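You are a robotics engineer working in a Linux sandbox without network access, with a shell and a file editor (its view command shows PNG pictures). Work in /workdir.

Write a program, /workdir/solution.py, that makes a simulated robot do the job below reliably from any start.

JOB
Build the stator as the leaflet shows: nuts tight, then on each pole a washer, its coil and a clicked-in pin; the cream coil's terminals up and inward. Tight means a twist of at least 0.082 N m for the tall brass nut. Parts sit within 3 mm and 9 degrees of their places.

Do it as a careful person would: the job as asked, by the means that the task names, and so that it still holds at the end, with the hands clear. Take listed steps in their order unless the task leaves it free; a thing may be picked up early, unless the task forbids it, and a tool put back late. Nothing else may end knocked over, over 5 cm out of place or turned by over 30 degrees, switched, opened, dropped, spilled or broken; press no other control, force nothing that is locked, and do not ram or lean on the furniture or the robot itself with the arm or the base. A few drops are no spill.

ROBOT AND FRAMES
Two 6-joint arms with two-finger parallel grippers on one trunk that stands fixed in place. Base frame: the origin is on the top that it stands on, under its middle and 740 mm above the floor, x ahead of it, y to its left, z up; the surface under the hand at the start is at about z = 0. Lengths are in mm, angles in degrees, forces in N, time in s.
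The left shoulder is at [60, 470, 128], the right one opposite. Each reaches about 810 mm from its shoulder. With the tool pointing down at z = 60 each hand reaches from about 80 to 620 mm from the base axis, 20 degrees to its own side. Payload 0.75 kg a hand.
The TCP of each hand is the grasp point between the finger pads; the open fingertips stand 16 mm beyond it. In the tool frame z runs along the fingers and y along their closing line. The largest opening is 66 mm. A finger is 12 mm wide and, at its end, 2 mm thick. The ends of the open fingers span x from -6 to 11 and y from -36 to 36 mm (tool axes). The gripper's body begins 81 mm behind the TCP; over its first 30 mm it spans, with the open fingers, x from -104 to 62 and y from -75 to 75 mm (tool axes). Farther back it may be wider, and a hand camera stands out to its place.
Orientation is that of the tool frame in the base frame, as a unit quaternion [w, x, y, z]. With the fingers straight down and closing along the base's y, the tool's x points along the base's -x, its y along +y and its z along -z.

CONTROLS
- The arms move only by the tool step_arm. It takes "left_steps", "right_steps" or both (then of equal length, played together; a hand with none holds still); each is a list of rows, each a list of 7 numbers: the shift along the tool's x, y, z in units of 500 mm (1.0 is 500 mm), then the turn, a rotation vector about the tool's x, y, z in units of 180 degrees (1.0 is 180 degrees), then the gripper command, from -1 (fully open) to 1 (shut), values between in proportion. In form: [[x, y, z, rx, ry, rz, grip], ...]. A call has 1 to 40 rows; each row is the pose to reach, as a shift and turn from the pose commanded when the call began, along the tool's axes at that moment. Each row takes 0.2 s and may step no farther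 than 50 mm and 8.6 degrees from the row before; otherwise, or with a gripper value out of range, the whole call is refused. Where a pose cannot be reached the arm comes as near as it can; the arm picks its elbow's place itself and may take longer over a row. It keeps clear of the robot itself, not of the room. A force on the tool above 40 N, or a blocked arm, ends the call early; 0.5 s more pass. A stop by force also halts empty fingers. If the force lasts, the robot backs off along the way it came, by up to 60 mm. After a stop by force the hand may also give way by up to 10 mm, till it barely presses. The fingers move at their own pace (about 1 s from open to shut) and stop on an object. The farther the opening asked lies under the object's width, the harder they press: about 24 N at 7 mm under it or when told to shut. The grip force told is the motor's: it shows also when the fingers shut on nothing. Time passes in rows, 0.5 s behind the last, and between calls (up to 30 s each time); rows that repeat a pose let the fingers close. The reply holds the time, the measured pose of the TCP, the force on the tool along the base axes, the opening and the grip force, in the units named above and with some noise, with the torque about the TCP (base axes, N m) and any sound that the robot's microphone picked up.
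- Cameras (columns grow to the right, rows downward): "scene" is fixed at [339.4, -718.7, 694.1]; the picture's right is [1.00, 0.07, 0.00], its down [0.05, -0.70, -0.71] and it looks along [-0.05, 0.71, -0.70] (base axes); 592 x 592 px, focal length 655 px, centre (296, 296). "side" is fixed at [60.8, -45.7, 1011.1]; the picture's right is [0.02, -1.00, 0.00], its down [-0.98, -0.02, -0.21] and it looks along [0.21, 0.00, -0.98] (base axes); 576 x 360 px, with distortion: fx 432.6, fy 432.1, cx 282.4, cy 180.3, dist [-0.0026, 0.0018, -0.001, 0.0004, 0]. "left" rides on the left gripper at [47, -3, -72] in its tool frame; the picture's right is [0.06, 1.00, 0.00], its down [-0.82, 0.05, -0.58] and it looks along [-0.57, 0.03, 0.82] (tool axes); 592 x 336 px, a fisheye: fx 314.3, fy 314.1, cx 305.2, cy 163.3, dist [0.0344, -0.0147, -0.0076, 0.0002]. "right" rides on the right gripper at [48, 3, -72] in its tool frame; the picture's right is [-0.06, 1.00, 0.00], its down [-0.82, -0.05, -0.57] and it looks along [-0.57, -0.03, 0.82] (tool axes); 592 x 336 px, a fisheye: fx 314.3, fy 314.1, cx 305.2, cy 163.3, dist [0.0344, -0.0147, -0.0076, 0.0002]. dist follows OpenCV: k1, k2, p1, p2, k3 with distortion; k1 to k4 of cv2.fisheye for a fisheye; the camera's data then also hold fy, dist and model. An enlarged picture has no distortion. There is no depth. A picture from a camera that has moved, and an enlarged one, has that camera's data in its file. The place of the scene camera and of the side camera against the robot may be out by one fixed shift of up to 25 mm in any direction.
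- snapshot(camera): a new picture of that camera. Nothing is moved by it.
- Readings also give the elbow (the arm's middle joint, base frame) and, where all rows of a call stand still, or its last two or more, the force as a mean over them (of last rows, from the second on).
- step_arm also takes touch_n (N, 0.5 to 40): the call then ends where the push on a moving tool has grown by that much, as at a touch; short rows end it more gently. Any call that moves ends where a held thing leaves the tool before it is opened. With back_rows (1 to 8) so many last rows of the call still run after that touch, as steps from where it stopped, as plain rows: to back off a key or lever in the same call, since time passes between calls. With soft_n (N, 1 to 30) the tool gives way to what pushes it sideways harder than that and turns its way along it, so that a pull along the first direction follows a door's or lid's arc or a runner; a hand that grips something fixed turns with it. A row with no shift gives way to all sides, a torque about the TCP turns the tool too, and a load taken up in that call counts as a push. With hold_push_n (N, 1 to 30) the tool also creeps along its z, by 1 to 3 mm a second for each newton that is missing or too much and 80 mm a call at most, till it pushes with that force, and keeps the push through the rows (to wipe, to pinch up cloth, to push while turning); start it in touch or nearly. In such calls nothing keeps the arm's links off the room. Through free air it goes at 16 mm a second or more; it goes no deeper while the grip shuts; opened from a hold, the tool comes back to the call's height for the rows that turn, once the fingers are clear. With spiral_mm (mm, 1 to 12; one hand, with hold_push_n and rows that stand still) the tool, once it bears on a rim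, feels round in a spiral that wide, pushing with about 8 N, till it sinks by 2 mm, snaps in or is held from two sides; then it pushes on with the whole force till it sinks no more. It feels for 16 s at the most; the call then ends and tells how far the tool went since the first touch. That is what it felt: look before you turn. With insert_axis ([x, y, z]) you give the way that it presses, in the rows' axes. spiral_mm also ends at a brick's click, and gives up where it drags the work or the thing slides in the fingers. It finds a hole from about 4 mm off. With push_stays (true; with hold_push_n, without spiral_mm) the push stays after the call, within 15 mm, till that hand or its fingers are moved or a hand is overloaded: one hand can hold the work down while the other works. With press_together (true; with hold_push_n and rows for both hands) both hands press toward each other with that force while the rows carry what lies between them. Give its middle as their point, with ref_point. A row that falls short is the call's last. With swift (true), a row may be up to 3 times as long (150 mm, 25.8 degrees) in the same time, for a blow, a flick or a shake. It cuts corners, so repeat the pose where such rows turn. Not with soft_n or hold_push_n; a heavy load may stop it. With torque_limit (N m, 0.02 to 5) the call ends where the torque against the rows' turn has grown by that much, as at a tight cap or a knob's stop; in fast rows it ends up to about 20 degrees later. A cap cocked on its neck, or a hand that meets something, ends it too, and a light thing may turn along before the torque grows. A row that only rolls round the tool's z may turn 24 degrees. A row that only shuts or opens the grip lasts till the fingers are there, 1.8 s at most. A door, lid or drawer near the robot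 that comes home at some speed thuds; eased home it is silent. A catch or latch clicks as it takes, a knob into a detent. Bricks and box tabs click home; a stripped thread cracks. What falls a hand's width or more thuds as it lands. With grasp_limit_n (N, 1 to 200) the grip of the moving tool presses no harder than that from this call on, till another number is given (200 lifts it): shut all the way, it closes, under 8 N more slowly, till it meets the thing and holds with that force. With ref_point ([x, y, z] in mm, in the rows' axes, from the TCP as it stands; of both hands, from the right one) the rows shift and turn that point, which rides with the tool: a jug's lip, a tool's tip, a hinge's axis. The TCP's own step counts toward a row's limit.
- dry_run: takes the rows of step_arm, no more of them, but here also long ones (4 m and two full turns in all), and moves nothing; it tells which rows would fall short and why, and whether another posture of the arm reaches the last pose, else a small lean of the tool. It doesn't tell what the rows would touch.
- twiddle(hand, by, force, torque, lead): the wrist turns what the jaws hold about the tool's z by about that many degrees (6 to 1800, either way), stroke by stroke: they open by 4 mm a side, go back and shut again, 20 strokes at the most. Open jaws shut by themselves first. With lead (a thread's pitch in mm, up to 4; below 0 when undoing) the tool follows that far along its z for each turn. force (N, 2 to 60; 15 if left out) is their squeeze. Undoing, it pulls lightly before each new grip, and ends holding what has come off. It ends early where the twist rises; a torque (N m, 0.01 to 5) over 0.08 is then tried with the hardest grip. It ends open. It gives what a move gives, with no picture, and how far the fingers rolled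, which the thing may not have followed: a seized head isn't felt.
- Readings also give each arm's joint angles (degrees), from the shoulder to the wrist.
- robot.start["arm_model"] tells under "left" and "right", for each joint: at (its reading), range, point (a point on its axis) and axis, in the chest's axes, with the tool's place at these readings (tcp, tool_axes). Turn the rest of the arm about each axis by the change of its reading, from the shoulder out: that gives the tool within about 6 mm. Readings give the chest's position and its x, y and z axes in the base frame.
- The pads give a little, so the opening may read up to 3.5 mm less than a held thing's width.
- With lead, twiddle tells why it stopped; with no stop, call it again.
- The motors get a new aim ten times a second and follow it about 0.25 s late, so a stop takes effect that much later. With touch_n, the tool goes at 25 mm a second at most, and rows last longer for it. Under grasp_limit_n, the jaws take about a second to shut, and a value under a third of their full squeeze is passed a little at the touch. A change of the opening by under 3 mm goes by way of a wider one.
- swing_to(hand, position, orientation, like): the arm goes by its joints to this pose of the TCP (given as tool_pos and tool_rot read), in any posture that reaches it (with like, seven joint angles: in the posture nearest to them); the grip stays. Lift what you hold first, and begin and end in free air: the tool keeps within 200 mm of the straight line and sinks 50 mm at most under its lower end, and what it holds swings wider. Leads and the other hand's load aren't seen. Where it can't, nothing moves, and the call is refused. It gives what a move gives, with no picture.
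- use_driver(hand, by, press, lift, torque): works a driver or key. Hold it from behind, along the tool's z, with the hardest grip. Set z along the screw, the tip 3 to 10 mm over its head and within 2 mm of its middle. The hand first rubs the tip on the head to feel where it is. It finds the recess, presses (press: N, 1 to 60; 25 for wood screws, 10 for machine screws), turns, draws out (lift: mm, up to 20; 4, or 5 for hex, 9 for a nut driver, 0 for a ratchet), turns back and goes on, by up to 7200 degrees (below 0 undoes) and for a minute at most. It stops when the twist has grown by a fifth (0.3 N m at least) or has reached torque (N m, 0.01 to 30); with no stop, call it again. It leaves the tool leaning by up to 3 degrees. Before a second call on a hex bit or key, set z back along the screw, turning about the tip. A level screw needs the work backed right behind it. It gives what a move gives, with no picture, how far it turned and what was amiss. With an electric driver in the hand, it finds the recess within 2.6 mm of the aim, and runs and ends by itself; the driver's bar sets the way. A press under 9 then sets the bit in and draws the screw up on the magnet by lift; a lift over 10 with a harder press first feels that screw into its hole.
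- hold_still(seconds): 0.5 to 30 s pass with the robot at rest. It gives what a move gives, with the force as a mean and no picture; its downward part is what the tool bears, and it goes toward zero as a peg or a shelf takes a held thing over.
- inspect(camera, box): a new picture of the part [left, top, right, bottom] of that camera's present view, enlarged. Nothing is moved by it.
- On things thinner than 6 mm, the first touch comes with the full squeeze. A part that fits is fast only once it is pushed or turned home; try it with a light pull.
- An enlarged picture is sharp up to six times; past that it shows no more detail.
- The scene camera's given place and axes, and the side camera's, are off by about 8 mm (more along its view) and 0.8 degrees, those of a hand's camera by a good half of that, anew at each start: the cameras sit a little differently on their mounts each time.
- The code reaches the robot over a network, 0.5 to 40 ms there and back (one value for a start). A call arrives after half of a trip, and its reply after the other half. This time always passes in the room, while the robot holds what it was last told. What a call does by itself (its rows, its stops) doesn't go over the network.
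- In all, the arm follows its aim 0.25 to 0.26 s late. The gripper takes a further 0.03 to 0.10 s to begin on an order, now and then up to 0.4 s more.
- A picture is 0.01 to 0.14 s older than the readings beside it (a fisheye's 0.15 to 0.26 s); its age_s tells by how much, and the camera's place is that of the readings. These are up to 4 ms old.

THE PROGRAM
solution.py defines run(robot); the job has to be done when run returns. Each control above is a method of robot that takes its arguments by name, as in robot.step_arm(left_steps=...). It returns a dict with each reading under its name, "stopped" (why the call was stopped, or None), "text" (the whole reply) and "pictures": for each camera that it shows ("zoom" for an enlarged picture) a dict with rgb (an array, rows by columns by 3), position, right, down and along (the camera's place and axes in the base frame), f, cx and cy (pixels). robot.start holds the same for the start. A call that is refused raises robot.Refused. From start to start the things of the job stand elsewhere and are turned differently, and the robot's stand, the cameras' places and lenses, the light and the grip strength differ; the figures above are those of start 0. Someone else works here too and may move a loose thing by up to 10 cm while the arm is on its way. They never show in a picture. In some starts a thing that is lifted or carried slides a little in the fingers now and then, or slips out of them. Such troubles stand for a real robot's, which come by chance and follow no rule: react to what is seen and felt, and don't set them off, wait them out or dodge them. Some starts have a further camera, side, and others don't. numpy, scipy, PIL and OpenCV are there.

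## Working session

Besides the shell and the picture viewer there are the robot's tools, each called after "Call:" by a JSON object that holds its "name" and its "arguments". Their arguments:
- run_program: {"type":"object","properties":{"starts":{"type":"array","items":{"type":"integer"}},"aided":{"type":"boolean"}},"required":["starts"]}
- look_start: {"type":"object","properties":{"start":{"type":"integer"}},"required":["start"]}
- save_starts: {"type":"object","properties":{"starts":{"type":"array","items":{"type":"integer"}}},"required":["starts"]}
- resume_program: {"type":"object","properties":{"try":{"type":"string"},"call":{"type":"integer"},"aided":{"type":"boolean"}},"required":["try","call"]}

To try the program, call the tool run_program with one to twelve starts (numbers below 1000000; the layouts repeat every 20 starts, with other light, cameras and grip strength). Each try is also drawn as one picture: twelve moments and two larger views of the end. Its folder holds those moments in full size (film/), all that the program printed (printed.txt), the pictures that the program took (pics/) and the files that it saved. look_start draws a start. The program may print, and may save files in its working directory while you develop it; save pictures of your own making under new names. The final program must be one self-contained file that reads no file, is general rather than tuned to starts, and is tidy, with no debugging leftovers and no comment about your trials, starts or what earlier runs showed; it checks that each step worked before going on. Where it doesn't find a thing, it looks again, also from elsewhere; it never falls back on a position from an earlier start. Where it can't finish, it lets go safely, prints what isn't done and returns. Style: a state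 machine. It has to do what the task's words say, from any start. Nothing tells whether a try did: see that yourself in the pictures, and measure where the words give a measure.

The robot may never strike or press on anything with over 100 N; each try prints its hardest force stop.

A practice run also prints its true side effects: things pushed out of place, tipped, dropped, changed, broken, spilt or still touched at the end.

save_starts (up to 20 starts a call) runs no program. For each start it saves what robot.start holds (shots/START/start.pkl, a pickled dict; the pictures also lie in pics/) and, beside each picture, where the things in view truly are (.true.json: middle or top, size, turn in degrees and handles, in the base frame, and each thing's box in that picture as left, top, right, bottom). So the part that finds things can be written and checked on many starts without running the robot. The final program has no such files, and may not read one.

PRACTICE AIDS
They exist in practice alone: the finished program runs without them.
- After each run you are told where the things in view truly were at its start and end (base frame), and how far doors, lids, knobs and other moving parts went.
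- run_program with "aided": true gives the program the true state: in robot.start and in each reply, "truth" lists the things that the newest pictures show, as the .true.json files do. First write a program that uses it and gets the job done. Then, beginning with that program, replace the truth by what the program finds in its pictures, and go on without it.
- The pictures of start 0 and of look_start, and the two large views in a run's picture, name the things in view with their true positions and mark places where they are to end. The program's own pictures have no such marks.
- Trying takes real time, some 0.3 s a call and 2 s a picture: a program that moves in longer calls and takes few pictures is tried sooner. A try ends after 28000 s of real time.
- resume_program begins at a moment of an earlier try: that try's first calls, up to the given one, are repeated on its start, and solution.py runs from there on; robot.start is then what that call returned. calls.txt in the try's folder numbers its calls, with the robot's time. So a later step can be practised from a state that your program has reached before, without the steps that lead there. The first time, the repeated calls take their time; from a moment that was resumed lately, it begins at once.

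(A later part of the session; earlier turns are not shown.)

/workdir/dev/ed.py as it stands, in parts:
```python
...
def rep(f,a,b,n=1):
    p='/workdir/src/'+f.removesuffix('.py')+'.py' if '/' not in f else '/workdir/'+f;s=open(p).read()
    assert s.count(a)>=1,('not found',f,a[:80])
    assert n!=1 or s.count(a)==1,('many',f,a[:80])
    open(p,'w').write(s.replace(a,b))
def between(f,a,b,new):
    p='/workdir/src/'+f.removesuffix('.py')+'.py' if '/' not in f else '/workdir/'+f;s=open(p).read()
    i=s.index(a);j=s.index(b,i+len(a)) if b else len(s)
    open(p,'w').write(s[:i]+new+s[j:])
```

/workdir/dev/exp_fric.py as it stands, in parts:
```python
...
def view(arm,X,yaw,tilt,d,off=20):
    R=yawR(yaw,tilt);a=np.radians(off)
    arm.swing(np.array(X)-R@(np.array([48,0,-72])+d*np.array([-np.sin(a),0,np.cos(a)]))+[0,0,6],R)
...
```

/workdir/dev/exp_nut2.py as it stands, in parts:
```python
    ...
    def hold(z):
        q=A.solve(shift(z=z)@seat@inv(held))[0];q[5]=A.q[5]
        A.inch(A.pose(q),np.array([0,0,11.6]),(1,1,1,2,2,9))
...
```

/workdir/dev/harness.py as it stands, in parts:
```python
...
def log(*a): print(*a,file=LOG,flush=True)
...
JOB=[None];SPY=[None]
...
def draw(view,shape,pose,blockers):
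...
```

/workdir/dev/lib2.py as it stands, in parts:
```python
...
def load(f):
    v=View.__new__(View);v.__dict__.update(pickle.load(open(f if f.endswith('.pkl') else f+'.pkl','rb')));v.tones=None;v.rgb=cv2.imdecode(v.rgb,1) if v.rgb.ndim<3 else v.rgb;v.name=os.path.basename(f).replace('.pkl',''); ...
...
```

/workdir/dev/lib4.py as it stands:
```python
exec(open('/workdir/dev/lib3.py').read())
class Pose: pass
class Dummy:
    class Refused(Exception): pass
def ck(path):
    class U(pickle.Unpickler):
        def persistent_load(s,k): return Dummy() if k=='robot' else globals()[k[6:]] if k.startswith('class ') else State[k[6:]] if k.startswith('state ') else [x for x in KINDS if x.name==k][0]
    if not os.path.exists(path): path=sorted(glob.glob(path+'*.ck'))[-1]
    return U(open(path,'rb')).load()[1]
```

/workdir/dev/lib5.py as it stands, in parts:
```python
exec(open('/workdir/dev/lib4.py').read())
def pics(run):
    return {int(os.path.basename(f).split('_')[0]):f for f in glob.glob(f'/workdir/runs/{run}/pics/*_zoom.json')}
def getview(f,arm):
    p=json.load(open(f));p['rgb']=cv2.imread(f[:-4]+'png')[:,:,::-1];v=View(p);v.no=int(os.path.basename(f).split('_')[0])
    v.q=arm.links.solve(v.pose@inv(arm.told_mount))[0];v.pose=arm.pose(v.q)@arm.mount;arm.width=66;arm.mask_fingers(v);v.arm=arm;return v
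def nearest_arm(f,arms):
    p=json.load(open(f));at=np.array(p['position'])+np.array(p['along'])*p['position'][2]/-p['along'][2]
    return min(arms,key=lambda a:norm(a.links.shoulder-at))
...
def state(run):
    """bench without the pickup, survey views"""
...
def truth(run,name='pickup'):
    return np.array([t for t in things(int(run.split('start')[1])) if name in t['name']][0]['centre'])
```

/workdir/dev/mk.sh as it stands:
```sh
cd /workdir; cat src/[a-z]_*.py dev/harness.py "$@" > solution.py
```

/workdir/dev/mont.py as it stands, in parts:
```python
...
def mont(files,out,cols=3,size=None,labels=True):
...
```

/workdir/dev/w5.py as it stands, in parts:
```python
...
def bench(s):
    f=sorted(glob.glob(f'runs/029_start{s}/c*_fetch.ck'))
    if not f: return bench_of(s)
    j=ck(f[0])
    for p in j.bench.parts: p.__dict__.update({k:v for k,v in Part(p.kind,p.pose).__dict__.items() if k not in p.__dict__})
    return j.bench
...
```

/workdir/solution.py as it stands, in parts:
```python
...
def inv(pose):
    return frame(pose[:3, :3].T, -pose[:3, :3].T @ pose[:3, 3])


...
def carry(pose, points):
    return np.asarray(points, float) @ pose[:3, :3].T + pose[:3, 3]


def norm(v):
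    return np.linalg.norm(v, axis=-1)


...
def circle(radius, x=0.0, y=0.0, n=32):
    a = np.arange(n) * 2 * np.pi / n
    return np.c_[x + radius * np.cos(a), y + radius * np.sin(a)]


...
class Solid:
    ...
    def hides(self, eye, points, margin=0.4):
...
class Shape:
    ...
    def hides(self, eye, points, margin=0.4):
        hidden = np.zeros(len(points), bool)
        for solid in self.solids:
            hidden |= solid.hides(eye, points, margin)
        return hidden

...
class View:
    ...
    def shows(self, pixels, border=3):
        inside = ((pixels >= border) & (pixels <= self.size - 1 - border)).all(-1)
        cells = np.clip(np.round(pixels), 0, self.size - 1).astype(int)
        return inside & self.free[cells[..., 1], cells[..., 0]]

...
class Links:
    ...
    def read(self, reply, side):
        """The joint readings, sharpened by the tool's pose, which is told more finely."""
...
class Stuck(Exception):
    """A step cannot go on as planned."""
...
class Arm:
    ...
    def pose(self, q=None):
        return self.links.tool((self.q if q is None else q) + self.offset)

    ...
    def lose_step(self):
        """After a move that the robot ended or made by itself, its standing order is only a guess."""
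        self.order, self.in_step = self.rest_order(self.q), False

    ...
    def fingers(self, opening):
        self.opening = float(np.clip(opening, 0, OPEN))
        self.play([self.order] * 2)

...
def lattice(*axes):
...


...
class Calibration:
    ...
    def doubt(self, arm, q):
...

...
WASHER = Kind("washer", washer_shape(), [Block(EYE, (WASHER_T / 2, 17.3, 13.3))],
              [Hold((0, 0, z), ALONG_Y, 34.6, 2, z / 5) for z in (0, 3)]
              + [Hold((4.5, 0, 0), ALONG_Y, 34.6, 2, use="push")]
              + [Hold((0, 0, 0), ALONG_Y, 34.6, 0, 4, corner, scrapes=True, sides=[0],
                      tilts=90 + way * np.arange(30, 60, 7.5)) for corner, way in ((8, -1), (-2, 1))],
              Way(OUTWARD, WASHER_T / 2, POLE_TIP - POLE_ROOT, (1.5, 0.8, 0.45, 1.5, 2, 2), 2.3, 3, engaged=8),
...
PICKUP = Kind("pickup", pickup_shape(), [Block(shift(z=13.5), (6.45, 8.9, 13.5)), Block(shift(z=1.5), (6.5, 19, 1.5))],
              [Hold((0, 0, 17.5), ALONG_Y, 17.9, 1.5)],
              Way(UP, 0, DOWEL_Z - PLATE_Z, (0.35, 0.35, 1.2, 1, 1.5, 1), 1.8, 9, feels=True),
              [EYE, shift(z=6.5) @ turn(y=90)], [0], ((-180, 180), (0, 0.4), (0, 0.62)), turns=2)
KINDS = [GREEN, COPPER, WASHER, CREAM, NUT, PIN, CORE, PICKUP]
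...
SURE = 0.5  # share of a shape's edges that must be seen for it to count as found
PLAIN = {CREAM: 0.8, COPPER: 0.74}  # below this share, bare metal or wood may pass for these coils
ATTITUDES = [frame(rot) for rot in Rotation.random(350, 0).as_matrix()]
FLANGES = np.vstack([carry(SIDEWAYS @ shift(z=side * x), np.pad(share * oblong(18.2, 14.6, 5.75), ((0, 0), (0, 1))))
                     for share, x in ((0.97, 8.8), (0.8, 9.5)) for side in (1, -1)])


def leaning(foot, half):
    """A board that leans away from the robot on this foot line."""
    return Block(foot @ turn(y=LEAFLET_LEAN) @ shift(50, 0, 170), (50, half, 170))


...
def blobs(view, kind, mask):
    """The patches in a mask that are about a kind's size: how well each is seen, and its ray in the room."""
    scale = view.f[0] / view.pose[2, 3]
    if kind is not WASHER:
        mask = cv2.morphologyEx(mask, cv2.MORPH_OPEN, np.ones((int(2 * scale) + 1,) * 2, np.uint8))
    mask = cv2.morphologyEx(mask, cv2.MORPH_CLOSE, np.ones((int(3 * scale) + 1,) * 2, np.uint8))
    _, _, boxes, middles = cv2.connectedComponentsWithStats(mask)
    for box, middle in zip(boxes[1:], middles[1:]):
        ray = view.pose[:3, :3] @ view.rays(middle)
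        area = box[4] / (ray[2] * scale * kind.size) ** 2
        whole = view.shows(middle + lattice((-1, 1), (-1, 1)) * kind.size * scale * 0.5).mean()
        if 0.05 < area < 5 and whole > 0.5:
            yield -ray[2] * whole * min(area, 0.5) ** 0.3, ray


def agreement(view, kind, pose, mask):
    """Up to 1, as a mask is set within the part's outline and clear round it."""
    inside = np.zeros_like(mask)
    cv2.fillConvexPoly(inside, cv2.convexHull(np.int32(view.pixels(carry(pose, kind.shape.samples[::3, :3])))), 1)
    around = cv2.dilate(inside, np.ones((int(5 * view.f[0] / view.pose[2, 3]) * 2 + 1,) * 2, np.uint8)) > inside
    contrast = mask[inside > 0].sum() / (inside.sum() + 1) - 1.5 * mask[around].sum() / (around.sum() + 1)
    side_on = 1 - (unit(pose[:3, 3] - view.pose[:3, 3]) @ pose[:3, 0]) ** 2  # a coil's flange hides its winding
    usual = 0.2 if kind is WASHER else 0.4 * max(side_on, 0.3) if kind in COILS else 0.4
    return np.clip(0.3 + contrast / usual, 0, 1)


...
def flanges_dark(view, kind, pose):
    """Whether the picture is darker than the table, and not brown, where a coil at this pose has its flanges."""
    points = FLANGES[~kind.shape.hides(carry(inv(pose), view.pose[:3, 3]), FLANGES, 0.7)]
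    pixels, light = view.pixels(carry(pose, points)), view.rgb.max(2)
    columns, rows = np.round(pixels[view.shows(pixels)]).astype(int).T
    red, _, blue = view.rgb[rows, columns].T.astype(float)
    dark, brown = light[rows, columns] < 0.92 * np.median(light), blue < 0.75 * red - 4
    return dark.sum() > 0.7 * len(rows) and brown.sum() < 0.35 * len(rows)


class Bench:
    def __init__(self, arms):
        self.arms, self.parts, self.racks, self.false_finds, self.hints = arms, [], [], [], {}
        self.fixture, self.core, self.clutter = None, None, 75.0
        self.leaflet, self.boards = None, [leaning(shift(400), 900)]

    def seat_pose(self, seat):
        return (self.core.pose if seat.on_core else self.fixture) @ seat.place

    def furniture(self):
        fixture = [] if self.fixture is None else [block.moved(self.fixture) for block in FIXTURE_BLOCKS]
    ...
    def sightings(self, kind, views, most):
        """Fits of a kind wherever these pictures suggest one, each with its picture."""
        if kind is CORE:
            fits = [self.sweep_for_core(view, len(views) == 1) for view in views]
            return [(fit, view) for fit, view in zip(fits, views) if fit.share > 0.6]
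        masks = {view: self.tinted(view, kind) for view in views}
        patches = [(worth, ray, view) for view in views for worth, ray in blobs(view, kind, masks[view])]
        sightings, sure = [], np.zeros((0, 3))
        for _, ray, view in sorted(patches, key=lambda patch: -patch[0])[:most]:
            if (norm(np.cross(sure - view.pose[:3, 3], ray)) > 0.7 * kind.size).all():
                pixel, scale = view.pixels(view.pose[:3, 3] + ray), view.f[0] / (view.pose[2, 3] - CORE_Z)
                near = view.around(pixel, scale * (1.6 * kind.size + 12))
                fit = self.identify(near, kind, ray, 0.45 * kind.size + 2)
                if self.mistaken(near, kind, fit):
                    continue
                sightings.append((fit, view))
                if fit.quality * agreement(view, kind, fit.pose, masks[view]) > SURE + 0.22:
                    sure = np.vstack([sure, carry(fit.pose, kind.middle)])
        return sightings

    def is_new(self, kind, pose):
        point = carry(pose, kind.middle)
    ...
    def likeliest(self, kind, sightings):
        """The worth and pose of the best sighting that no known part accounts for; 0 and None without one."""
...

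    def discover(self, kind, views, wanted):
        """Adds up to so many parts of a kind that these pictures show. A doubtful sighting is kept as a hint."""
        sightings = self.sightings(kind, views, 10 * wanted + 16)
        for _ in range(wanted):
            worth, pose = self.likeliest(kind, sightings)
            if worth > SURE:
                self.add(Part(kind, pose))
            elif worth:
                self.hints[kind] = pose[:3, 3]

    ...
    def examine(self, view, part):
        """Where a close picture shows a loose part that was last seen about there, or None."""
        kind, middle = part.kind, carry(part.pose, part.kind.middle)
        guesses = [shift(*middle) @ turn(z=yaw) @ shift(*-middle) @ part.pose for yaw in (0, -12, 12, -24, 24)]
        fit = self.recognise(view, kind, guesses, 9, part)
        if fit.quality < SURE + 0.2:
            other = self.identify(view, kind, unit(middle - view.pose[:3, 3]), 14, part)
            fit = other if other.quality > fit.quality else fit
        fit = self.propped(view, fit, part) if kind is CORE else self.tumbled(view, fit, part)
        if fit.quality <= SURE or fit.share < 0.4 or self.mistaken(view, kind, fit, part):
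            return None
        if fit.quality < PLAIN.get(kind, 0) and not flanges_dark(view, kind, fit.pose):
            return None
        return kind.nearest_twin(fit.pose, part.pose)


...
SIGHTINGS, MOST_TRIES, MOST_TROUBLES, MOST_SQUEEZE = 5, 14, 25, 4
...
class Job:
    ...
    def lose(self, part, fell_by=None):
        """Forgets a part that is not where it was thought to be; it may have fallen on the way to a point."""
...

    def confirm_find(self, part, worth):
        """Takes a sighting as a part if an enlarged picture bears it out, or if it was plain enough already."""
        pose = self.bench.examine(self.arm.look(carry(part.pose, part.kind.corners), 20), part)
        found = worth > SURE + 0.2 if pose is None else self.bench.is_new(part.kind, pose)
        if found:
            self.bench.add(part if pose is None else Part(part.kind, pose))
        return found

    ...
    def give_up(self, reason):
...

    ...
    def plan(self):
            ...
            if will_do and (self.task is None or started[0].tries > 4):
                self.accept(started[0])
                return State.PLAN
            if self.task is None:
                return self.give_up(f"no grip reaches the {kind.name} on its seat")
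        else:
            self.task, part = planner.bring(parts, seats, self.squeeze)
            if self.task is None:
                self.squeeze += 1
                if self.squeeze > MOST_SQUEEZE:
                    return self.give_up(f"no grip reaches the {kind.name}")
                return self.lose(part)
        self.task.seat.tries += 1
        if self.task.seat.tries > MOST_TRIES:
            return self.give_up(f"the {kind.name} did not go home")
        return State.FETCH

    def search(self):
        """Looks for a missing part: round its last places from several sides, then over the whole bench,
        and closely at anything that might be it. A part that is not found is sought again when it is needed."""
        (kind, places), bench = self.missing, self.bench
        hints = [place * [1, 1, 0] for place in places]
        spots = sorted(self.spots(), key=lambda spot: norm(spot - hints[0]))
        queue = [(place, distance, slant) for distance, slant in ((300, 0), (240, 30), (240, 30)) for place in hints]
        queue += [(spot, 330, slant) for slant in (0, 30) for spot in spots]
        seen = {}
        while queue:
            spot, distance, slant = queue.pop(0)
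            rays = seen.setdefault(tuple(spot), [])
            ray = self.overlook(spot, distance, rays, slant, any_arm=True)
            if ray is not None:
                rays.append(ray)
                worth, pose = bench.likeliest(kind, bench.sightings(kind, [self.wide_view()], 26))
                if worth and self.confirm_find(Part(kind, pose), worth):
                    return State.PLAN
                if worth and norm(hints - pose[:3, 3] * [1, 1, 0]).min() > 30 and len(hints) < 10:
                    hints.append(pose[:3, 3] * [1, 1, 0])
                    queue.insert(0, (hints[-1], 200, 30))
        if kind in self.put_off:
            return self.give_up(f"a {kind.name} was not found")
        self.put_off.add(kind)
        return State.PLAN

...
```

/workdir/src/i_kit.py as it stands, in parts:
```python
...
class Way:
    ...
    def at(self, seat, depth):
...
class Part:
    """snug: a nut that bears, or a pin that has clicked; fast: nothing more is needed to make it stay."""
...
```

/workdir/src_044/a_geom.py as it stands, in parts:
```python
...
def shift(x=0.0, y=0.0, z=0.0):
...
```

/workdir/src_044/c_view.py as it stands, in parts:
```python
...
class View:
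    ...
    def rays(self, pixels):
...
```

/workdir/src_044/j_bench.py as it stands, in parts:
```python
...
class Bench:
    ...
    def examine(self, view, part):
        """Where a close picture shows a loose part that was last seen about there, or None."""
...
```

```bash
cd /workdir; cp -r src src_047; cp solution.py dev/final_047.py; cat > dev/e1.py <<'E'
import sys;sys.path.insert(0,'/workdir/dev')
from ed import *
rep('i_kit',"((-180, 180), (0, 0.4), (0, 0.62))","((-180, 180), (0, 0.4), (0, 0.78))")
rep('j_bench','''ATTITUDES =''','''CREDIBLE = {PICKUP: 0.63}  # shadows and other dark things may reach a higher share than SURE
THICKNESS = {WASHER: 0, PICKUP: 5}  # mm that a patch of a kind's tint is wide at least, if not 2
ATTITUDES =''')
rep('j_bench','''for side in (1, -1)])


def leaning''','''for side in (1, -1)])
PICKUP_BODY = np.vstack([lattice((-4, 0, 4), (-6, -2, 2, 6), [27]), lattice((-6.45, 6.45), (-6, 6), range(8, 24, 5)),
                         lattice((-4, 4), (-8.95, 8.95), range(8, 24, 5))])
PICKUP_FOOT = np.array([(*point, 3) for y in (-14, 14) for point in circle(3.7, 0, y, 12)])


def leaning''')
rep('j_bench','''    if kind is not WASHER:
        mask = cv2.morphologyEx(mask, cv2.MORPH_OPEN, np.ones((int(2 * scale) + 1,) * 2, np.uint8))
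''','''    mask = cv2.morphologyEx(mask, cv2.MORPH_OPEN, np.ones((int(THICKNESS.get(kind, 2) * scale) + 1,) * 2, np.uint8))
''')
rep('j_bench','''def agreement(view, kind, pose, mask):
    """Up to 1, as a mask is set within the part's outline and clear round it."""
''','''def colours_at(view, shape, pose, points, margin=0.4):
    """The picture's colours at those points of a shape's frame that it shows."""
    pixels = view.pixels(carry(pose, points[~shape.hides(carry(inv(pose), view.pose[:3, 3]), points, margin)]))
    columns, rows = np.round(pixels[view.shows(pixels)]).astype(int).T
    return view.rgb[rows, columns].astype(float)


def pickup_shading(view, pose):
    """Up to 1, as a pickup at this pose has a body darker than the table round it, and a foot lighter than that."""
    ring = np.pad(circle(32, *carry(pose, PICKUP.middle)[:2]), ((0, 0), (0, 1)))
    body, foot, table = (colours_at(view, PICKUP.shape, pose, points).max(1) + 1
                         for points in (PICKUP_BODY, PICKUP_FOOT, carry(inv(pose), ring)))
    if len(body) < 8 or not len(table):
        return 0.0
    dark = np.percentile(body, 75)
    contrasts = [np.median(light) / dark - 1 for light in (table, foot) if light is table or len(light) > 3]
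    return np.clip(min(contrasts) / 0.3, 0, 1)


def agreement(view, kind, pose, mask):
    """Up to 1, as a mask is set within the part's outline and clear round it."""
    if kind is PICKUP:
        return pickup_shading(view, pose)
''')
between('j_bench','''    points = FLANGES[~kind''','''

class Bench''','''    colours = colours_at(view, kind.shape, pose, FLANGES, 0.7)
    dark, brown = colours.max(1) < 0.92 * np.median(view.rgb.max(2)), colours[:, 2] < 0.75 * colours[:, 0] - 4
    return dark.sum() > 0.7 * len(colours) and brown.sum() < 0.35 * len(colours)
''')
rep('j_bench','''                    sure = np.vstack([sure, carry(fit.pose, kind.middle)])
''','''                    sure = np.vstack([sure, carry(fit.pose, kind.middle)])
                    if kind is PICKUP:
                        break
''')
rep('j_bench','''views, 10 * wanted + 16)''','''views, 150 if kind is PICKUP else 10 * wanted + 16)''')
rep('j_bench','''            if worth > SURE:''','''            if worth > CREDIBLE.get(kind, SURE):''')
rep('j_bench','''            return None
        return kind.nearest_twin''','''            return None
        if kind is PICKUP and fit.quality * pickup_shading(view, fit.pose) < CREDIBLE[kind]:
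            return None
        return kind.nearest_twin''')
E
cat dev/ed.py; python dev/e1.py; diff -r src_047 src; cat > dev/t6.py <<'E'
exec(open('/workdir/dev/lib5.py').read())
runs=sorted(os.path.basename(d) for p in('039','041','042','043','047','044') for d in glob.glob(f'runs/{p}_start*'))
for run in runs[int(sys.argv[1])::2]:
    B,V=state(run);T=truth(run);t0=time.time()
    S=B.sightings(PICKUP,V,150);w,p=B.likeliest(PICKUP,S)
    f=max([f.quality*pickup_shading(v,f.pose) for f,v in S if norm(f.pose[:2,3]-T[:2])>25],default=0)
    print(run[1:3],run[9:],'%.0fs n%d w%.2f d%.0f false%.2f;'%(time.time()-t0,len(S),w,norm(p[:2,3]-T[:2]),f),flush=True,end=' ')
E
time (python dev/t6.py 0 > dev/o1.txt 2>&1 & python dev/t6.py 1 > dev/o2.txt 2>&1; wait); cat dev/o1.txt dev/o2.txt
```

```text
import sys
def rep(f,a,b,n=1):
    p='/workdir/src/'+f.removesuffix('.py')+'.py' if '/' not in f else '/workdir/'+f;s=open(p).read()
    assert s.count(a)>=1,('not found',f,a[:80])
    assert n!=1 or s.count(a)==1,('many',f,a[:80])
    open(p,'w').write(s.replace(a,b))
def between(f,a,b,new):
    p='/workdir/src/'+f.removesuffix('.py')+'.py' if '/' not in f else '/workdir/'+f;s=open(p).read()
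    i=s.index(a);j=s.index(b,i+len(a)) if b else len(s)
    open(p,'w').write(s[:i]+new+s[j:])
diff -r src_047/i_kit.py src/i_kit.py
134c134
<               [EYE, shift(z=6.5) @ turn(y=90)], [0], ((-180, 180), (0, 0.4), (0, 0.62)), turns=2)
---
>               [EYE, shift(z=6.5) @ turn(y=90)], [0], ((-180, 180), (0, 0.4), (0, 0.78)), turns=2)
diff -r src_047/j_bench.py src/j_bench.py
8a9,10
> CREDIBLE = {PICKUP: 0.63}  # shadows and other dark things may reach a higher share than SURE
> THICKNESS = {WASHER: 0, PICKUP: 5}  # mm that a patch of a kind's tint is wide at least, if not 2
11a14,16
> PICKUP_BODY = np.vstack([lattice((-4, 0, 4), (-6, -2, 2, 6), [27]), lattice((-6.45, 6.45), (-6, 6), range(8, 24, 5)),
>                          lattice((-4, 4), (-8.95, 8.95), range(8, 24, 5))])
> PICKUP_FOOT = np.array([(*point, 3) for y in (-14, 14) for point in circle(3.7, 0, y, 12)])
43,44c48
<     if kind is not WASHER:
<         mask = cv2.morphologyEx(mask, cv2.MORPH_OPEN, np.ones((int(2 * scale) + 1,) * 2, np.uint8))
---
>     mask = cv2.morphologyEx(mask, cv2.MORPH_OPEN, np.ones((int(THICKNESS.get(kind, 2) * scale) + 1,) * 2, np.uint8))
54a59,77
> def colours_at(view, shape, pose, points, margin=0.4):
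>     """The picture's colours at those points of a shape's frame that it shows."""
>     pixels = view.pixels(carry(pose, points[~shape.hides(carry(inv(pose), view.pose[:3, 3]), points, margin)]))
>     columns, rows = np.round(pixels[view.shows(pixels)]).astype(int).T
>     return view.rgb[rows, columns].astype(float)
> 
> 
> def pickup_shading(view, pose):
>     """Up to 1, as a pickup at this pose has a body darker than the table round it, and a foot lighter than that."""
>     ring = np.pad(circle(32, *carry(pose, PICKUP.middle)[:2]), ((0, 0), (0, 1)))
>     body, foot, table = (colours_at(view, PICKUP.shape, pose, points).max(1) + 1
>                          for points in (PICKUP_BODY, PICKUP_FOOT, carry(inv(pose), ring)))
>     if len(body) < 8 or not len(table):
>         return 0.0
>     dark = np.percentile(body, 75)
>     contrasts = [np.median(light) / dark - 1 for light in (table, foot) if light is table or len(light) > 3]
>     return np.clip(min(contrasts) / 0.3, 0, 1)
> 
> 
56a80,81
>     if kind is PICKUP:
>         return pickup_shading(view, pose)
74,79c99,101
<     points = FLANGES[~kind.shape.hides(carry(inv(pose), view.pose[:3, 3]), FLANGES, 0.7)]
<     pixels, light = view.pixels(carry(pose, points)), view.rgb.max(2)
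<     columns, rows = np.round(pixels[view.shows(pixels)]).astype(int).T
<     red, _, blue = view.rgb[rows, columns].T.astype(float)
<     dark, brown = light[rows, columns] < 0.92 * np.median(light), blue < 0.75 * red - 4
<     return dark.sum() > 0.7 * len(rows) and brown.sum() < 0.35 * len(rows)
---
>     colours = colours_at(view, kind.shape, pose, FLANGES, 0.7)
>     dark, brown = colours.max(1) < 0.92 * np.median(view.rgb.max(2)), colours[:, 2] < 0.75 * colours[:, 0] - 4
>     return dark.sum() > 0.7 * len(colours) and brown.sum() < 0.35 * len(colours)
277a300,301
>                     if kind is PICKUP:
>                         break
295c319
<         sightings = self.sightings(kind, views, 10 * wanted + 16)
---
>         sightings = self.sightings(kind, views, 150 if kind is PICKUP else 10 * wanted + 16)
298c322
<             if worth > SURE:
---
>             if worth > CREDIBLE.get(kind, SURE):
321a346,347
>             return None
>         if kind is PICKUP and fit.quality * pickup_shading(view, fit.pose) < CREDIBLE[kind]:
39 30 9s n28 w0.82 d0 false0.67; 39 34 1s n3 w0.79 d6 false0.12; 39 36 1s n2 w0.93 d1 false0.09; 39 38 1s n2 w0.80 d3 false0.00; 39 40 9s n34 w0.83 d3 false0.46; 39 45 1s n2 w0.81 d10 false0.00; 41 41 2s n6 w0.88 d3 false0.05; 41 44 2s n6 w0.82 d6 false0.46; 41 47 2s n5 w0.89 d3 false0.15; 41 50 10s n36 w0.77 d3 false0.47; 41 53 2s n6 w0.78 d1 false0.00; 41 58 1s n1 w0.79 d1 false0.00; 42 20 7s n24 w0.81 d2 false0.46; 42 23 8s n30 w0.82 d6 false0.51; 42 27 1s n4 w0.76 d3 false0.46; 42 32 7s n26 w0.83 d1 false0.54; 42 35 2s n8 w0.74 d7 false0.31; 43 21 2s n4 w0.89 d3 false0.00; 43 24 2s n6 w0.92 d6 false0.54; 43 26 0s n1 w0.90 d6 false0.00; 43 31 8s n37 w0.86 d2 false0.42; 44 60 3s n10 w0.87 d3 false0.51; 44 62 1s n1 w0.88 d10 false0.00; 44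 64 1s n3 w0.86 d6 false0.42; 44 66 0s n1 w0.92 d7 false0.00; 44 68 30s n122 w0.70 d3 false0.39; 44 70 10s n44 w0.82 d1 false0.34; 47 72 0s n2 w0.76 d2 false0.36; 47 74 1s n4 w0.75 d5 false0.25; 47 76 0s n2 w0.87 d4 false0.03; 47 78 1s n3 w0.79 d3 false0.00; 47 80 14s n49 w0.86 d4 false0.34; 47 84 2s n8 w0.81 d7 false0.32; 39 32 1s n2 w0.77 d1 false0.54; 39 35 2s n7 w0.75 d5 false0.22; 39 37 1s n3 w0.79 d6 false0.59; 39 39 1s n2 w0.83 d1 false0.09; 39 42 1s n1 w0.85 d13 false0.00; 39 48 3s n10 w0.86 d2 false0.00; 41 43 8s n26 w0.80 d6 false0.50; 41 46 1s n1 w0.92 d7 false0.00; 41 49 3s n7 w0.84 d2 false0.00; 41 51 4s n17 w0.83 d1 false0.46; 41 57 2s n6 w0.90 d6 false0.47; 41 59 1s n1 w0.88 d4 false0.00; 42 22 1s n1 w0.84 d11 false0.00; 42 26 1s n1 w0.91 d5 false0.00; 42 28 31s n107 w0.72 d2 false0.64; 42 34 22s n84 w0.66 d6 false0.41; 42 36 1s n2 w0.93 d3 false0.04; 43 23 9s n30 w0.80 d7 false0.50; 43 25 1s n2 w0.86 d8 false0.00; 43 29 2s n7 w0.89 d3 false0.51; 43 36 1s n2 w0.92 d2 false0.03; 44 61 3s n6 w0.90 d4 false0.00; 44 63 14s n57 w0.73 d8 false0.39; 44 65 1s n2 w0.80 d11 false0.00; 44 67 2s n6 w0.90 d3 false0.00; 44 69 3s n10 w0.85 d3 false0.41; 44 71 11s n42 w0.87 d2 false0.52; 47 73 2s n7 w0.77 d4 false0.12; 47 75 3s n12 w0.86 d6 false0.19; 47 77 1s n6 w0.90 d5 false0.08; 47 79 0s n2 w0.81 d3 false0.00; 47 81 2s n8 w0.82 d6 false0.00; 47 90 10s n41 w0.76 d0 false0.40; real	2m45.495s
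user	5m20.123s
sys	0m0.896s
```

```bash
cd /workdir; cat > dev/t7.py <<'E'
exec(open('/workdir/dev/lib5.py').read())
import re
ims=[]
if sys.argv[1]=='0':
  for d in sorted(glob.glob('runs/039_start*')+glob.glob('runs/041_start*')+['runs/046_start43']):
    L=open(d+'/log.txt').read()
    for m in re.finditer(r'#(\d+) t\d+ cpu\d+ FETCH pickup.*\n   examine v(\d+)',L):
        j=ck(d+'/c%04d_fetch.ck'%int(m[1]));v=load(d+'/v%04d'%int(m[2]));B=j.bench
        p=B.examine(v,j.task.part)
        print(d[6:8],d[14:],None if p is None else '%.2f'%pickup_shading(v,p),end='; ',flush=True)
        if p is None or pickup_shading(v,p)<1: ims.append(draw(v,[(PICKUP.shape,j.task.part.pose if p is None else p)]))
  mont(ims,'dev/m.jpg',4,400)
else:
  for run,n0 in(('047_start79',1266),('047_start90',1143)):
    B,V=state(run);P=pics(run);arm=B.arms[0]
    for n in sorted(P):
        if n<n0 and not 73<n<110 or n>82 and n<110 and run.endswith('79'): continue
        v=getview(P[n],nearest_arm(P[n],B.arms))
        if abs(v.f[0]-546)<1:
            w,p=B.likeliest(PICKUP,B.sightings(PICKUP,[v],26));print(n,'w%.2f'%w,'' if w<.55 else p[:3,3],end='; ',flush=True)
        else:
            ray=v.pose[:3,:3]@v.rays(v.size/2);at=v.pose[:3,3]+ray*(13.5-v.pose[2,3])/ray[2]
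            p=B.examine(v,Part(PICKUP,shift(at[0],at[1],0)));print(n,'close',None if p is None else p[:3,3],end='; ',flush=True)
E
time (python dev/t7.py 0 > dev/o1.txt 2>&1 & python dev/t7.py 1 > dev/o2.txt 2>&1; wait); cat dev/o1.txt; echo; cat dev/o2.txt
```

```text
39 30 1.00; 39 32 1.00; 39 34 None; 39 34 1.00; 39 35 1.00; 39 36 1.00; 39 37 1.00; 39 38 1.00; 39 39 1.00; 39 39 1.00; 39 40 1.00; 39 40 1.00; 39 42 1.00; 39 45 1.00; 39 48 1.00; 41 41 1.00; 41 43 1.00; 41 44 1.00; 41 46 1.00; 41 47 1.00; 41 49 1.00; 41 50 1.00; 41 51 1.00; 41 53 1.00; 41 57 1.00; 41 58 1.00; 41 59 1.00; 46 43 1.00; 
74 close None; 76 w0.00 ; 77 close None; 80 w0.20 ; 81 close None; 1266 w0.01 ; 1267 close None; 1269 close None; 1271 w0.05 ; 1272 close None; 1274 w0.01 ; 1275 close None; 1277 w0.00 ; 1278 close None; 1280 close None; 1282 w0.57 [ 303.85 -339.97    6.4 ]; 1283 close None; 1285 w0.23 ; 1286 close None; 1288 w0.43 ; 1289 close None; 1291 w0.35 ; 1292 close None; 1294 w0.38 ; 1295 close None; 1298 w0.31 ; 1299 close None; 1301 w0.18 ; 1302 close None; 1304 w0.57 [ 304.55 -340.17    6.42]; 1305 close None; 1307 w0.21 ; 1308 close None; 1310 w0.45 ; 1311 close None; 1313 w0.58 [ 302.32 -339.91    6.47]; 1314 close None; 74 w0.35 ; 76 w0.15 ; 78 w0.10 ; 82 w0.00 ; 86 w0.37 ; 89 w0.39 ; 93 w0.03 ; 94 close None; 96 w0.05 ; 97 close None; 100 w0.32 ; 101 close None; 103 w0.22 ; 104 close None; 107 w0.34 ; 108 close [ 369.14 -463.75   22.51]; 1143 w0.32 ; 1144 close None; 1146 w0.36 ; 1147 close None; 1149 w0.23 ; 1150 close None; 1152 w0.00 ; 1153 close None; 1155 w0.00 ; 1156 close None; 1158 w0.17 ; 1159 close None; 1161 close None; 1163 w0.00 ; 1164 close None; 1166 w0.00 ; 1167 close None; 1169 w0.05 ; 1170 close None; 1172 w0.00 ; 1173 close None; 1175 w0.30 ; 1176 close None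; 1178 close None; 1180 w0.14 ; 1181 close None; 1183 w0.19 ; 1184 close None; 1187 close None; 1189 w0.00 ; 1190 close None; 1192 w0.17 ; 1193 close None; 1195 w0.12 ; 1196 close None; 1198 w0.38 ; 1199 close None; 1201 w0.30 ; 1202 close None; 1204 w0.39 ; 1205 close None; 1207 w0.00 ; 1208 close None; 1210 close None; real	3m10.327s
user	3m20.767s
sys	0m1.014s
```

```bash
cd /workdir; grep -l "DROP pickup" runs/*/log.txt; grep -c "slipped out" runs/0[34]*/log.txt | grep -v ":0" | tr '\n' ' '; ls dev/*.py | tr '\n' ' '; cat dev/opt.py; cat > dev/t8.py <<'E'
exec(open('/workdir/dev/lib5.py').read())
run='047_start90';B,V=state(run);P=pics(run);v=getview(P[108],B.arms[0])
ray=v.pose[:3,:3]@v.rays(v.size/2);at=v.pose[:3,3]+ray*(13.5-v.pose[2,3])/ray[2]
_t=Bench.tumbled
def tumbled(s,view,fit,part):
    f=_t(s,view,fit,part);print(fit.quality,f.quality,f.count,f.share,pickup_shading(view,f.pose),carry(f.pose,PICKUP.corners)[:,2].min());return f
Bench.tumbled=tumbled
p=B.examine(v,Part(PICKUP,shift(at[0],at[1],0)));print(p);cv2.imwrite('dev/m.jpg',draw(v,[(PICKUP.shape,p)]))
E
python dev/t8.py
```

```text
dev/all.py dev/an_fric.py dev/common.py dev/cs.py dev/drop.py dev/drop2.py dev/e1.py dev/ed.py dev/ends.py dev/exp2.py dev/exp_base.py dev/exp_c.py dev/exp_cal.py dev/exp_core.py dev/exp_core2.py dev/exp_fric.py dev/exp_geo.py dev/exp_m.py dev/exp_nut.py dev/exp_nut2.py dev/exp_nut3.py dev/exp_p.py dev/exp_p2.py dev/exp_rep.py dev/exp_s.py dev/exp_settle.py dev/exp_w.py dev/feat.py dev/final_044.py dev/final_047.py dev/harness.py dev/kin0.py dev/lib.py dev/lib2.py dev/lib3.py dev/lib4.py dev/lib5.py dev/models0.py dev/mont.py dev/opt.py dev/qs.py dev/repress.py dev/rx.py dev/slips.py dev/sol_041.py dev/sum.py dev/t1.py dev/t10.py dev/t11.py dev/t12.py dev/t13.py dev/t14.py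 dev/t15.py dev/t16.py dev/t17.py dev/t2.py dev/t3.py dev/t4.py dev/t5.py dev/t6.py dev/t7.py dev/t8.py dev/t9.py dev/u1.py dev/u2.py dev/u3.py dev/u4.py dev/v1.py dev/v2.py dev/w1.py dev/w10.py dev/w10b.py dev/w11.py dev/w12.py dev/w13.py dev/w14.py dev/w15.py dev/w16.py dev/w17.py dev/w18.py dev/w19.py dev/w2.py dev/w20.py dev/w3.py dev/w4.py dev/w5.py dev/w6.py dev/w7.py dev/w8.py dev/w9.py dev/wide.py dev/x1.py dev/x2.py dev/x3.py dev/x4.py RESUME='/workdir/runs/041_start43/c0838_plan.ck'
Job.squeeze=0
_push=Job.push
def push(s):
    c=s.arm.clicks;d=s.depth();r=_push(s);log('   PUSHED',s.task.hold.use,'%.1f -> %.1f'%(d,s.depth()),'clicks',s.arm.clicks-c,'F',s.arm.force);return r
Job.push=push
0.4795681290724401 0.8474390150952947 191 0.5568181818181818 1.0 -3.1167965707435954
[[   0.87    0.22   -0.44  369.14]
 [   0.46   -0.65    0.6  -463.75]
 [  -0.15   -0.72   -0.67   22.51]
 [   0.      0.      0.      1.  ]]
```

View /workdir/dev/m.jpg

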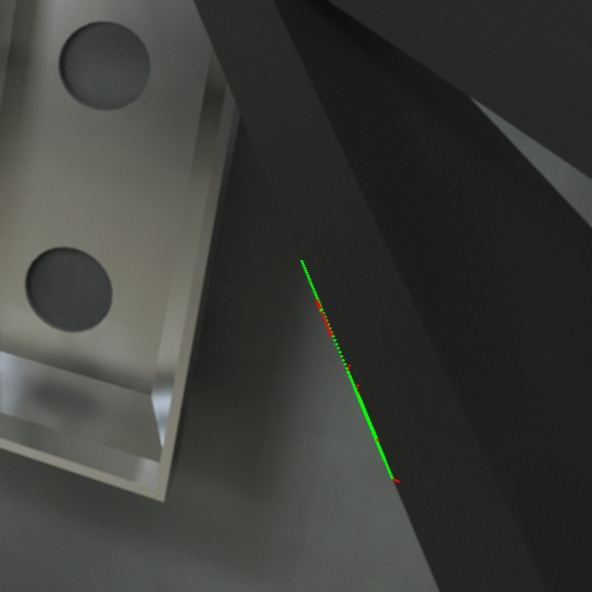

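```bash
cd /workdir; cat > dev/e2.py <<'E'
import sys;sys.path.insert(0,'/workdir/dev')
from ed import *
rep('j_bench','''if kind is PICKUP and fit.quality * pickup_shading(view, fit.pose) < CREDIBLE[kind]:''','''if kind is PICKUP and (fit.share < 0.7 or fit.quality * pickup_shading(view, fit.pose) < CREDIBLE[kind]):''')
rep('m_job','''                self.squeeze += 1
                if self.squeeze > MOST_SQUEEZE:
                    return self.give_up(f"no grip reaches the {kind.name}")
                return self.lose(part)
''','''                return self.doubt(part)
''')
rep('m_job','''    def confirm_find(''','''    def doubt(self, part):
        """No grip reaches a part: it is looked at anew, and the fingers may then come closer to its neighbours.
        If that is of no use, it may be some other thing, and the search goes on elsewhere."""
        if self.squeeze == MOST_SQUEEZE:
            self.bench.false_finds.append((part.kind, carry(part.pose, part.kind.middle)))
        self.squeeze, self.troubles = min(self.squeeze + 1, MOST_SQUEEZE), self.troubles + 1
        if self.troubles >= MOST_TROUBLES:
            return self.give_up(f"no grip reaches the {part.kind.name}")
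        return self.lose(part)

    def confirm_find(''')
rep('m_job','''f"a {kind.name} was not found"''','''f"no {kind.name} was found that the fingers can take"''')
E
python dev/e2.py; cat > dev/drop3.py <<'E'


_s=int(os.getcwd().split('start')[-1].split('_')[0]) if 'start' in os.getcwd() else 0
_r=np.random.default_rng(_s);LEFT=[5];MOST_TROUBLES=40
_follow=Arm.follow
def follow(self,path,*a,**k):
    j=JOB[0];t=j and j.task;f=__import__('sys')._getframe
    if t and t.held is not None and len(path)>5 and LEFT[0] and not t.part.seat:
        if f(1).f_code.co_name=='travel' and t.spot is None:
            n=max(int(len(path)*_r.uniform(0.15,0.9)),1);_follow(self,path[:n]);log('   FORCED DROP',t.part.kind.name,self.pose()[:3,3]);LEFT[0]-=1;t.seat.tries=0;t.part.set_downs=0
            self.fingers(t.hold.width+12);self.fingers(0);self.lose_step();raise Stuck('')
    return _follow(self,path,*a,**k)
Arm.follow=follow
def UNTIL(job,state):
    job.put_off|=set(KINDS[:-1])
    for k in range(7):
        for s in job.steps[k]: s.done=True
    return False
E
sh dev/mk.sh dev/drop3.py; python -c "import ast;ast.parse(open('solution.py').read())"
```

```text
(no output)
```

Call:
{"name": "run_program", "arguments": {"starts": [79,90,34,68], "aided": true}}

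```text
start 79: the program ran to its end; ended at 1059 s after 460 calls; force stops 0; side effects: none; picture: runs/048_start79/film.png
truly, at the start (base frame, mm): five-pole core middle [369.0, 208.0, 6.0], turned -46.0 degrees; red pole washer middle [279.0, -220.0, 19.0], turned -81.0 degrees; cream source coil middle [217.0, -65.0, 18.0], turned -81.0 degrees; red pole washer middle [284.0, -251.0, 19.0], turned -81.0 degrees; copper lighting coil middle [166.0, -13.0, 15.0], turned -35.0 degrees; red pole washer middle [289.0, -283.0, 19.0], turned -81.0 degrees; green charging coil middle [129.0, 237.0, 15.0], turned 105.0 degrees; red pole washer middle [294.0, -314.0, 19.0], turned -81.0 degrees; green charging coil middle [276.0, 62.0, 15.0], turned 56.0 degrees; red pole washer middle [299.0, -346.0, 19.0], turned -81.0 degrees; copper lighting coil middle [89.0, 24.0, 15.0], turned 10.0 degrees; black pickup middle [162.0, -201.0, 14.0], turned -102.0 degrees; tall brass nut middle [263.0, -24.0, 6.0], turned 82.0 degrees; tall brass nut middle [501.0, -24.0, 6.0], turned 41.0 degrees; yellow locking pin middle [470.0, -34.0, 11.0], turned 18.0 degrees; yellow locking pin middle [167.0, -131.0, 11.0], turned 74.0 degrees
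truly, at the end (base frame, mm): five-pole core middle [369.0, 208.0, 6.0], turned -46.0 degrees; red pole washer middle [279.0, -220.0, 19.0], turned -81.0 degrees; cream source coil middle [217.0, -65.0, 18.0], turned -81.0 degrees; red pole washer middle [284.0, -251.0, 19.0], turned -81.0 degrees; copper lighting coil middle [166.0, -13.0, 15.0], turned -35.0 degrees; red pole washer middle [289.0, -283.0, 19.0], turned -81.0 degrees; green charging coil middle [129.0, 237.0, 15.0], turned 105.0 degrees; red pole washer middle [294.0, -314.0, 19.0], turned -81.0 degrees; green charging coil middle [276.0, 62.0, 15.0], turned 56.0 degrees; red pole washer middle [299.0, -346.0, 19.0], turned -81.0 degrees; copper lighting coil middle [89.0, 24.0, 15.0], turned 10.0 degrees; black pickup middle [239.0, -130.0, 7.0], turned 11.0 degrees; tall brass nut middle [263.0, -24.0, 6.0], turned 82.0 degrees; tall brass nut middle [501.0, -24.0, 6.0], turned 41.0 degrees; yellow locking pin middle [470.0, -34.0, 11.0], turned 18.0 degrees; yellow locking pin middle [167.0, -131.0, 11.0], turned 74.0 degrees
; search pickup; search pickup; search pickup; search pickup
Not done: pickup (no pickup was found that the fingers can take).

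start 90: the program ran to its end; ended at 732 s after 309 calls; force stops 0; side effects: none; picture: runs/048_start90/film.png
truly, at the start (base frame, mm): five-pole core middle [58.0, 148.0, 6.0], turned 26.0 degrees; red pole washer middle [196.0, -156.0, 19.0], turned -113.0 degrees; cream source coil middle [396.0, 1.0, 18.0], turned 139.0 degrees; red pole washer middle [183.0, -186.0, 19.0], turned -113.0 degrees; copper lighting coil middle [128.0, -34.0, 15.0], turned 79.0 degrees; red pole washer middle [171.0, -215.0, 19.0], turned -113.0 degrees; green charging coil middle [216.0, 0.0, 15.0], turned -10.0 degrees; red pole washer middle [158.0, -245.0, 19.0], turned -113.0 degrees; green charging coil middle [386.0, 212.0, 15.0], turned -22.0 degrees; red pole washer middle [146.0, -274.0, 19.0], turned -113.0 degrees; copper lighting coil middle [181.0, -91.0, 15.0], turned -60.0 degrees; black pickup middle [55.0, -231.0, 14.0], turned 170.0 degrees; tall brass nut middle [193.0, -47.0, 6.0], turned -70.0 degrees; tall brass nut middle [431.0, -173.0, 6.0], turned 2.0 degrees; yellow locking pin middle [400.0, 76.0, 6.0], turned 125.0 degrees; yellow locking pin middle [425.0, 93.0, 11.0], turned -32.0 degrees
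truly, at the end (base frame, mm): five-pole core middle [58.0, 148.0, 6.0], turned 26.0 degrees; red pole washer middle [195.0, -157.0, 19.0], turned -113.0 degrees; cream source coil middle [396.0, 1.0, 18.0], turned 139.0 degrees; red pole washer middle [183.0, -186.0, 19.0], turned -113.0 degrees; copper lighting coil middle [128.0, -34.0, 15.0], turned 79.0 degrees; red pole washer middle [171.0, -215.0, 19.0], turned -113.0 degrees; green charging coil middle [214.0, 7.0, 15.0], turned -16.0 degrees; red pole washer middle [158.0, -245.0, 19.0], turned -113.0 degrees; green charging coil middle [386.0, 212.0, 15.0], turned -22.0 degrees; red pole washer middle [146.0, -274.0, 19.0], turned -113.0 degrees; copper lighting coil middle [181.0, -91.0, 15.0], turned -60.0 degrees; black pickup middle [242.0, -130.0, 7.0], turned 126.0 degrees; tall brass nut middle [193.0, -47.0, 6.0], turned -70.0 degrees; tall brass nut middle [431.0, -173.0, 6.0], turned 2.0 degrees; yellow locking pin middle [400.0, 76.0, 6.0], turned 125.0 degrees; yellow locking pin middle [425.0, 93.0, 11.0], turned -32.0 degrees
; search pickup; search pickup; search pickup; search pickup
Not done: pickup (no pickup was found that the fingers can take).

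start 34: the program ran to its end; ended at 1031 s after 436 calls; force stops 0; side effects: none; picture: runs/048_start34/film.png
truly, at the start (base frame, mm): five-pole core middle [300.0, 172.0, 6.0], turned -4.0 degrees; red pole washer middle [246.0, -211.0, 19.0], turned -87.0 degrees; cream source coil middle [170.0, -18.0, 18.0], turned 100.0 degrees; red pole washer middle [248.0, -243.0, 19.0], turned -87.0 degrees; copper lighting coil middle [408.0, -8.0, 15.0], turned -141.0 degrees; red pole washer middle [250.0, -275.0, 19.0], turned -87.0 degrees; green charging coil middle [186.0, 55.0, 15.0], turned 95.0 degrees; red pole washer middle [252.0, -307.0, 19.0], turned -87.0 degrees; green charging coil middle [45.0, 180.0, 15.0], turned -39.0 degrees; red pole washer middle [253.0, -339.0, 19.0], turned -87.0 degrees; copper lighting coil middle [428.0, -82.0, 15.0], turned 80.0 degrees; black pickup middle [166.0, -194.0, 14.0], turned 25.0 degrees; tall brass nut middle [444.0, 108.0, 6.0], turned 179.0 degrees; tall brass nut middle [440.0, -183.0, 6.0], turned -63.0 degrees; yellow locking pin middle [433.0, -151.0, 11.0], turned 9.0 degrees; yellow locking pin middle [242.0, 63.0, 11.0], turned 44.0 degrees
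truly, at the end (base frame, mm): five-pole core middle [300.0, 172.0, 6.0], turned -4.0 degrees; red pole washer middle [246.0, -211.0, 19.0], turned -87.0 degrees; cream source coil middle [170.0, -18.0, 18.0], turned 100.0 degrees; red pole washer middle [248.0, -243.0, 19.0], turned -87.0 degrees; copper lighting coil middle [408.0, -8.0, 15.0], turned -141.0 degrees; red pole washer middle [250.0, -275.0, 19.0], turned -87.0 degrees; green charging coil middle [186.0, 55.0, 15.0], turned 95.0 degrees; red pole washer middle [252.0, -307.0, 19.0], turned -87.0 degrees; green charging coil middle [45.0, 180.0, 15.0], turned -39.0 degrees; red pole washer middle [253.0, -339.0, 19.0], turned -87.0 degrees; copper lighting coil middle [428.0, -81.0, 15.0], turned 81.0 degrees; black pickup middle [455.0, -146.0, 7.0], turned -11.0 degrees; tall brass nut middle [444.0, 108.0, 6.0], turned 179.0 degrees; tall brass nut middle [440.0, -183.0, 6.0], turned -63.0 degrees; yellow locking pin middle [388.0, -147.0, 11.0], turned 167.0 degrees; yellow locking pin middle [242.0, 63.0, 11.0], turned 44.0 degrees
2]) * 100, 20, 255)), int(25 * scale) * 2 + 1)
cv2.error: OpenCV(4.12.0) /io/opencv/modules/imgproc/src/median_blur.simd.hpp:242: error: (-215:Assertion failed) k < 16 in function 'medianBlur_8u_O1'


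; search pickup; search pickup; search pickup; search pickup
Not done: pickup ().

start 68: the program ran to its end; ended at 648 s after 388 calls; force stops 0; side effects: none; picture: runs/048_start68/film.png
truly, at the start (base frame, mm): five-pole core middle [215.0, 137.0, 6.0], turned 62.0 degrees; red pole washer middle [277.0, -325.0, 19.0], turned -77.0 degrees; cream source coil middle [464.0, -47.0, 18.0], turned 5.0 degrees; red pole washer middle [284.0, -357.0, 19.0], turned -77.0 degrees; copper lighting coil middle [186.0, -89.0, 15.0], turned -130.0 degrees; red pole washer middle [291.0, -388.0, 19.0], turned -77.0 degrees; green charging coil middle [486.0, -105.0, 15.0], turned 18.0 degrees; red pole washer middle [299.0, -419.0, 19.0], turned -77.0 degrees; green charging coil middle [431.0, -288.0, 15.0], turned -170.0 degrees; red pole washer middle [306.0, -450.0, 19.0], turned -77.0 degrees; copper lighting coil middle [250.0, 7.0, 15.0], turned 46.0 degrees; black pickup middle [173.0, -162.0, 14.0], turned 42.0 degrees; tall brass nut middle [415.0, -382.0, 6.0], turned -158.0 degrees; tall brass nut middle [486.0, -152.0, 6.0], turned -71.0 degrees; yellow locking pin middle [490.0, -388.0, 11.0], turned 49.0 degrees; yellow locking pin middle [250.0, -249.0, 11.0], turned -7.0 degrees
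truly, at the end (base frame, mm): five-pole core middle [215.0, 137.0, 6.0], turned 62.0 degrees; red pole washer middle [277.0, -325.0, 19.0], turned -77.0 degrees; cream source coil middle [464.0, -47.0, 18.0], turned 5.0 degrees; red pole washer middle [284.0, -357.0, 19.0], turned -77.0 degrees; copper lighting coil middle [183.0, -85.0, 15.0], turned -135.0 degrees; red pole washer middle [291.0, -388.0, 19.0], turned -77.0 degrees; green charging coil middle [486.0, -105.0, 15.0], turned 18.0 degrees; red pole washer middle [299.0, -419.0, 19.0], turned -77.0 degrees; green charging coil middle [431.0, -288.0, 15.0], turned -170.0 degrees; red pole washer middle [306.0, -450.0, 19.0], turned -77.0 degrees; copper lighting coil middle [250.0, 7.0, 15.0], turned 46.0 degrees; black pickup middle [328.0, -252.0, 7.0], turned 26.0 degrees; tall brass nut middle [415.0, -382.0, 6.0], turned -158.0 degrees; tall brass nut middle [486.0, -152.0, 6.0], turned -71.0 degrees; yellow locking pin middle [490.0, -388.0, 11.0], turned 49.0 degrees; yellow locking pin middle [250.0, -249.0, 11.0], turned -7.0 degrees
nd the pickup; #384 the fingers did not get round the pickup
Not done: pickup (the pickup did not go home).
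```

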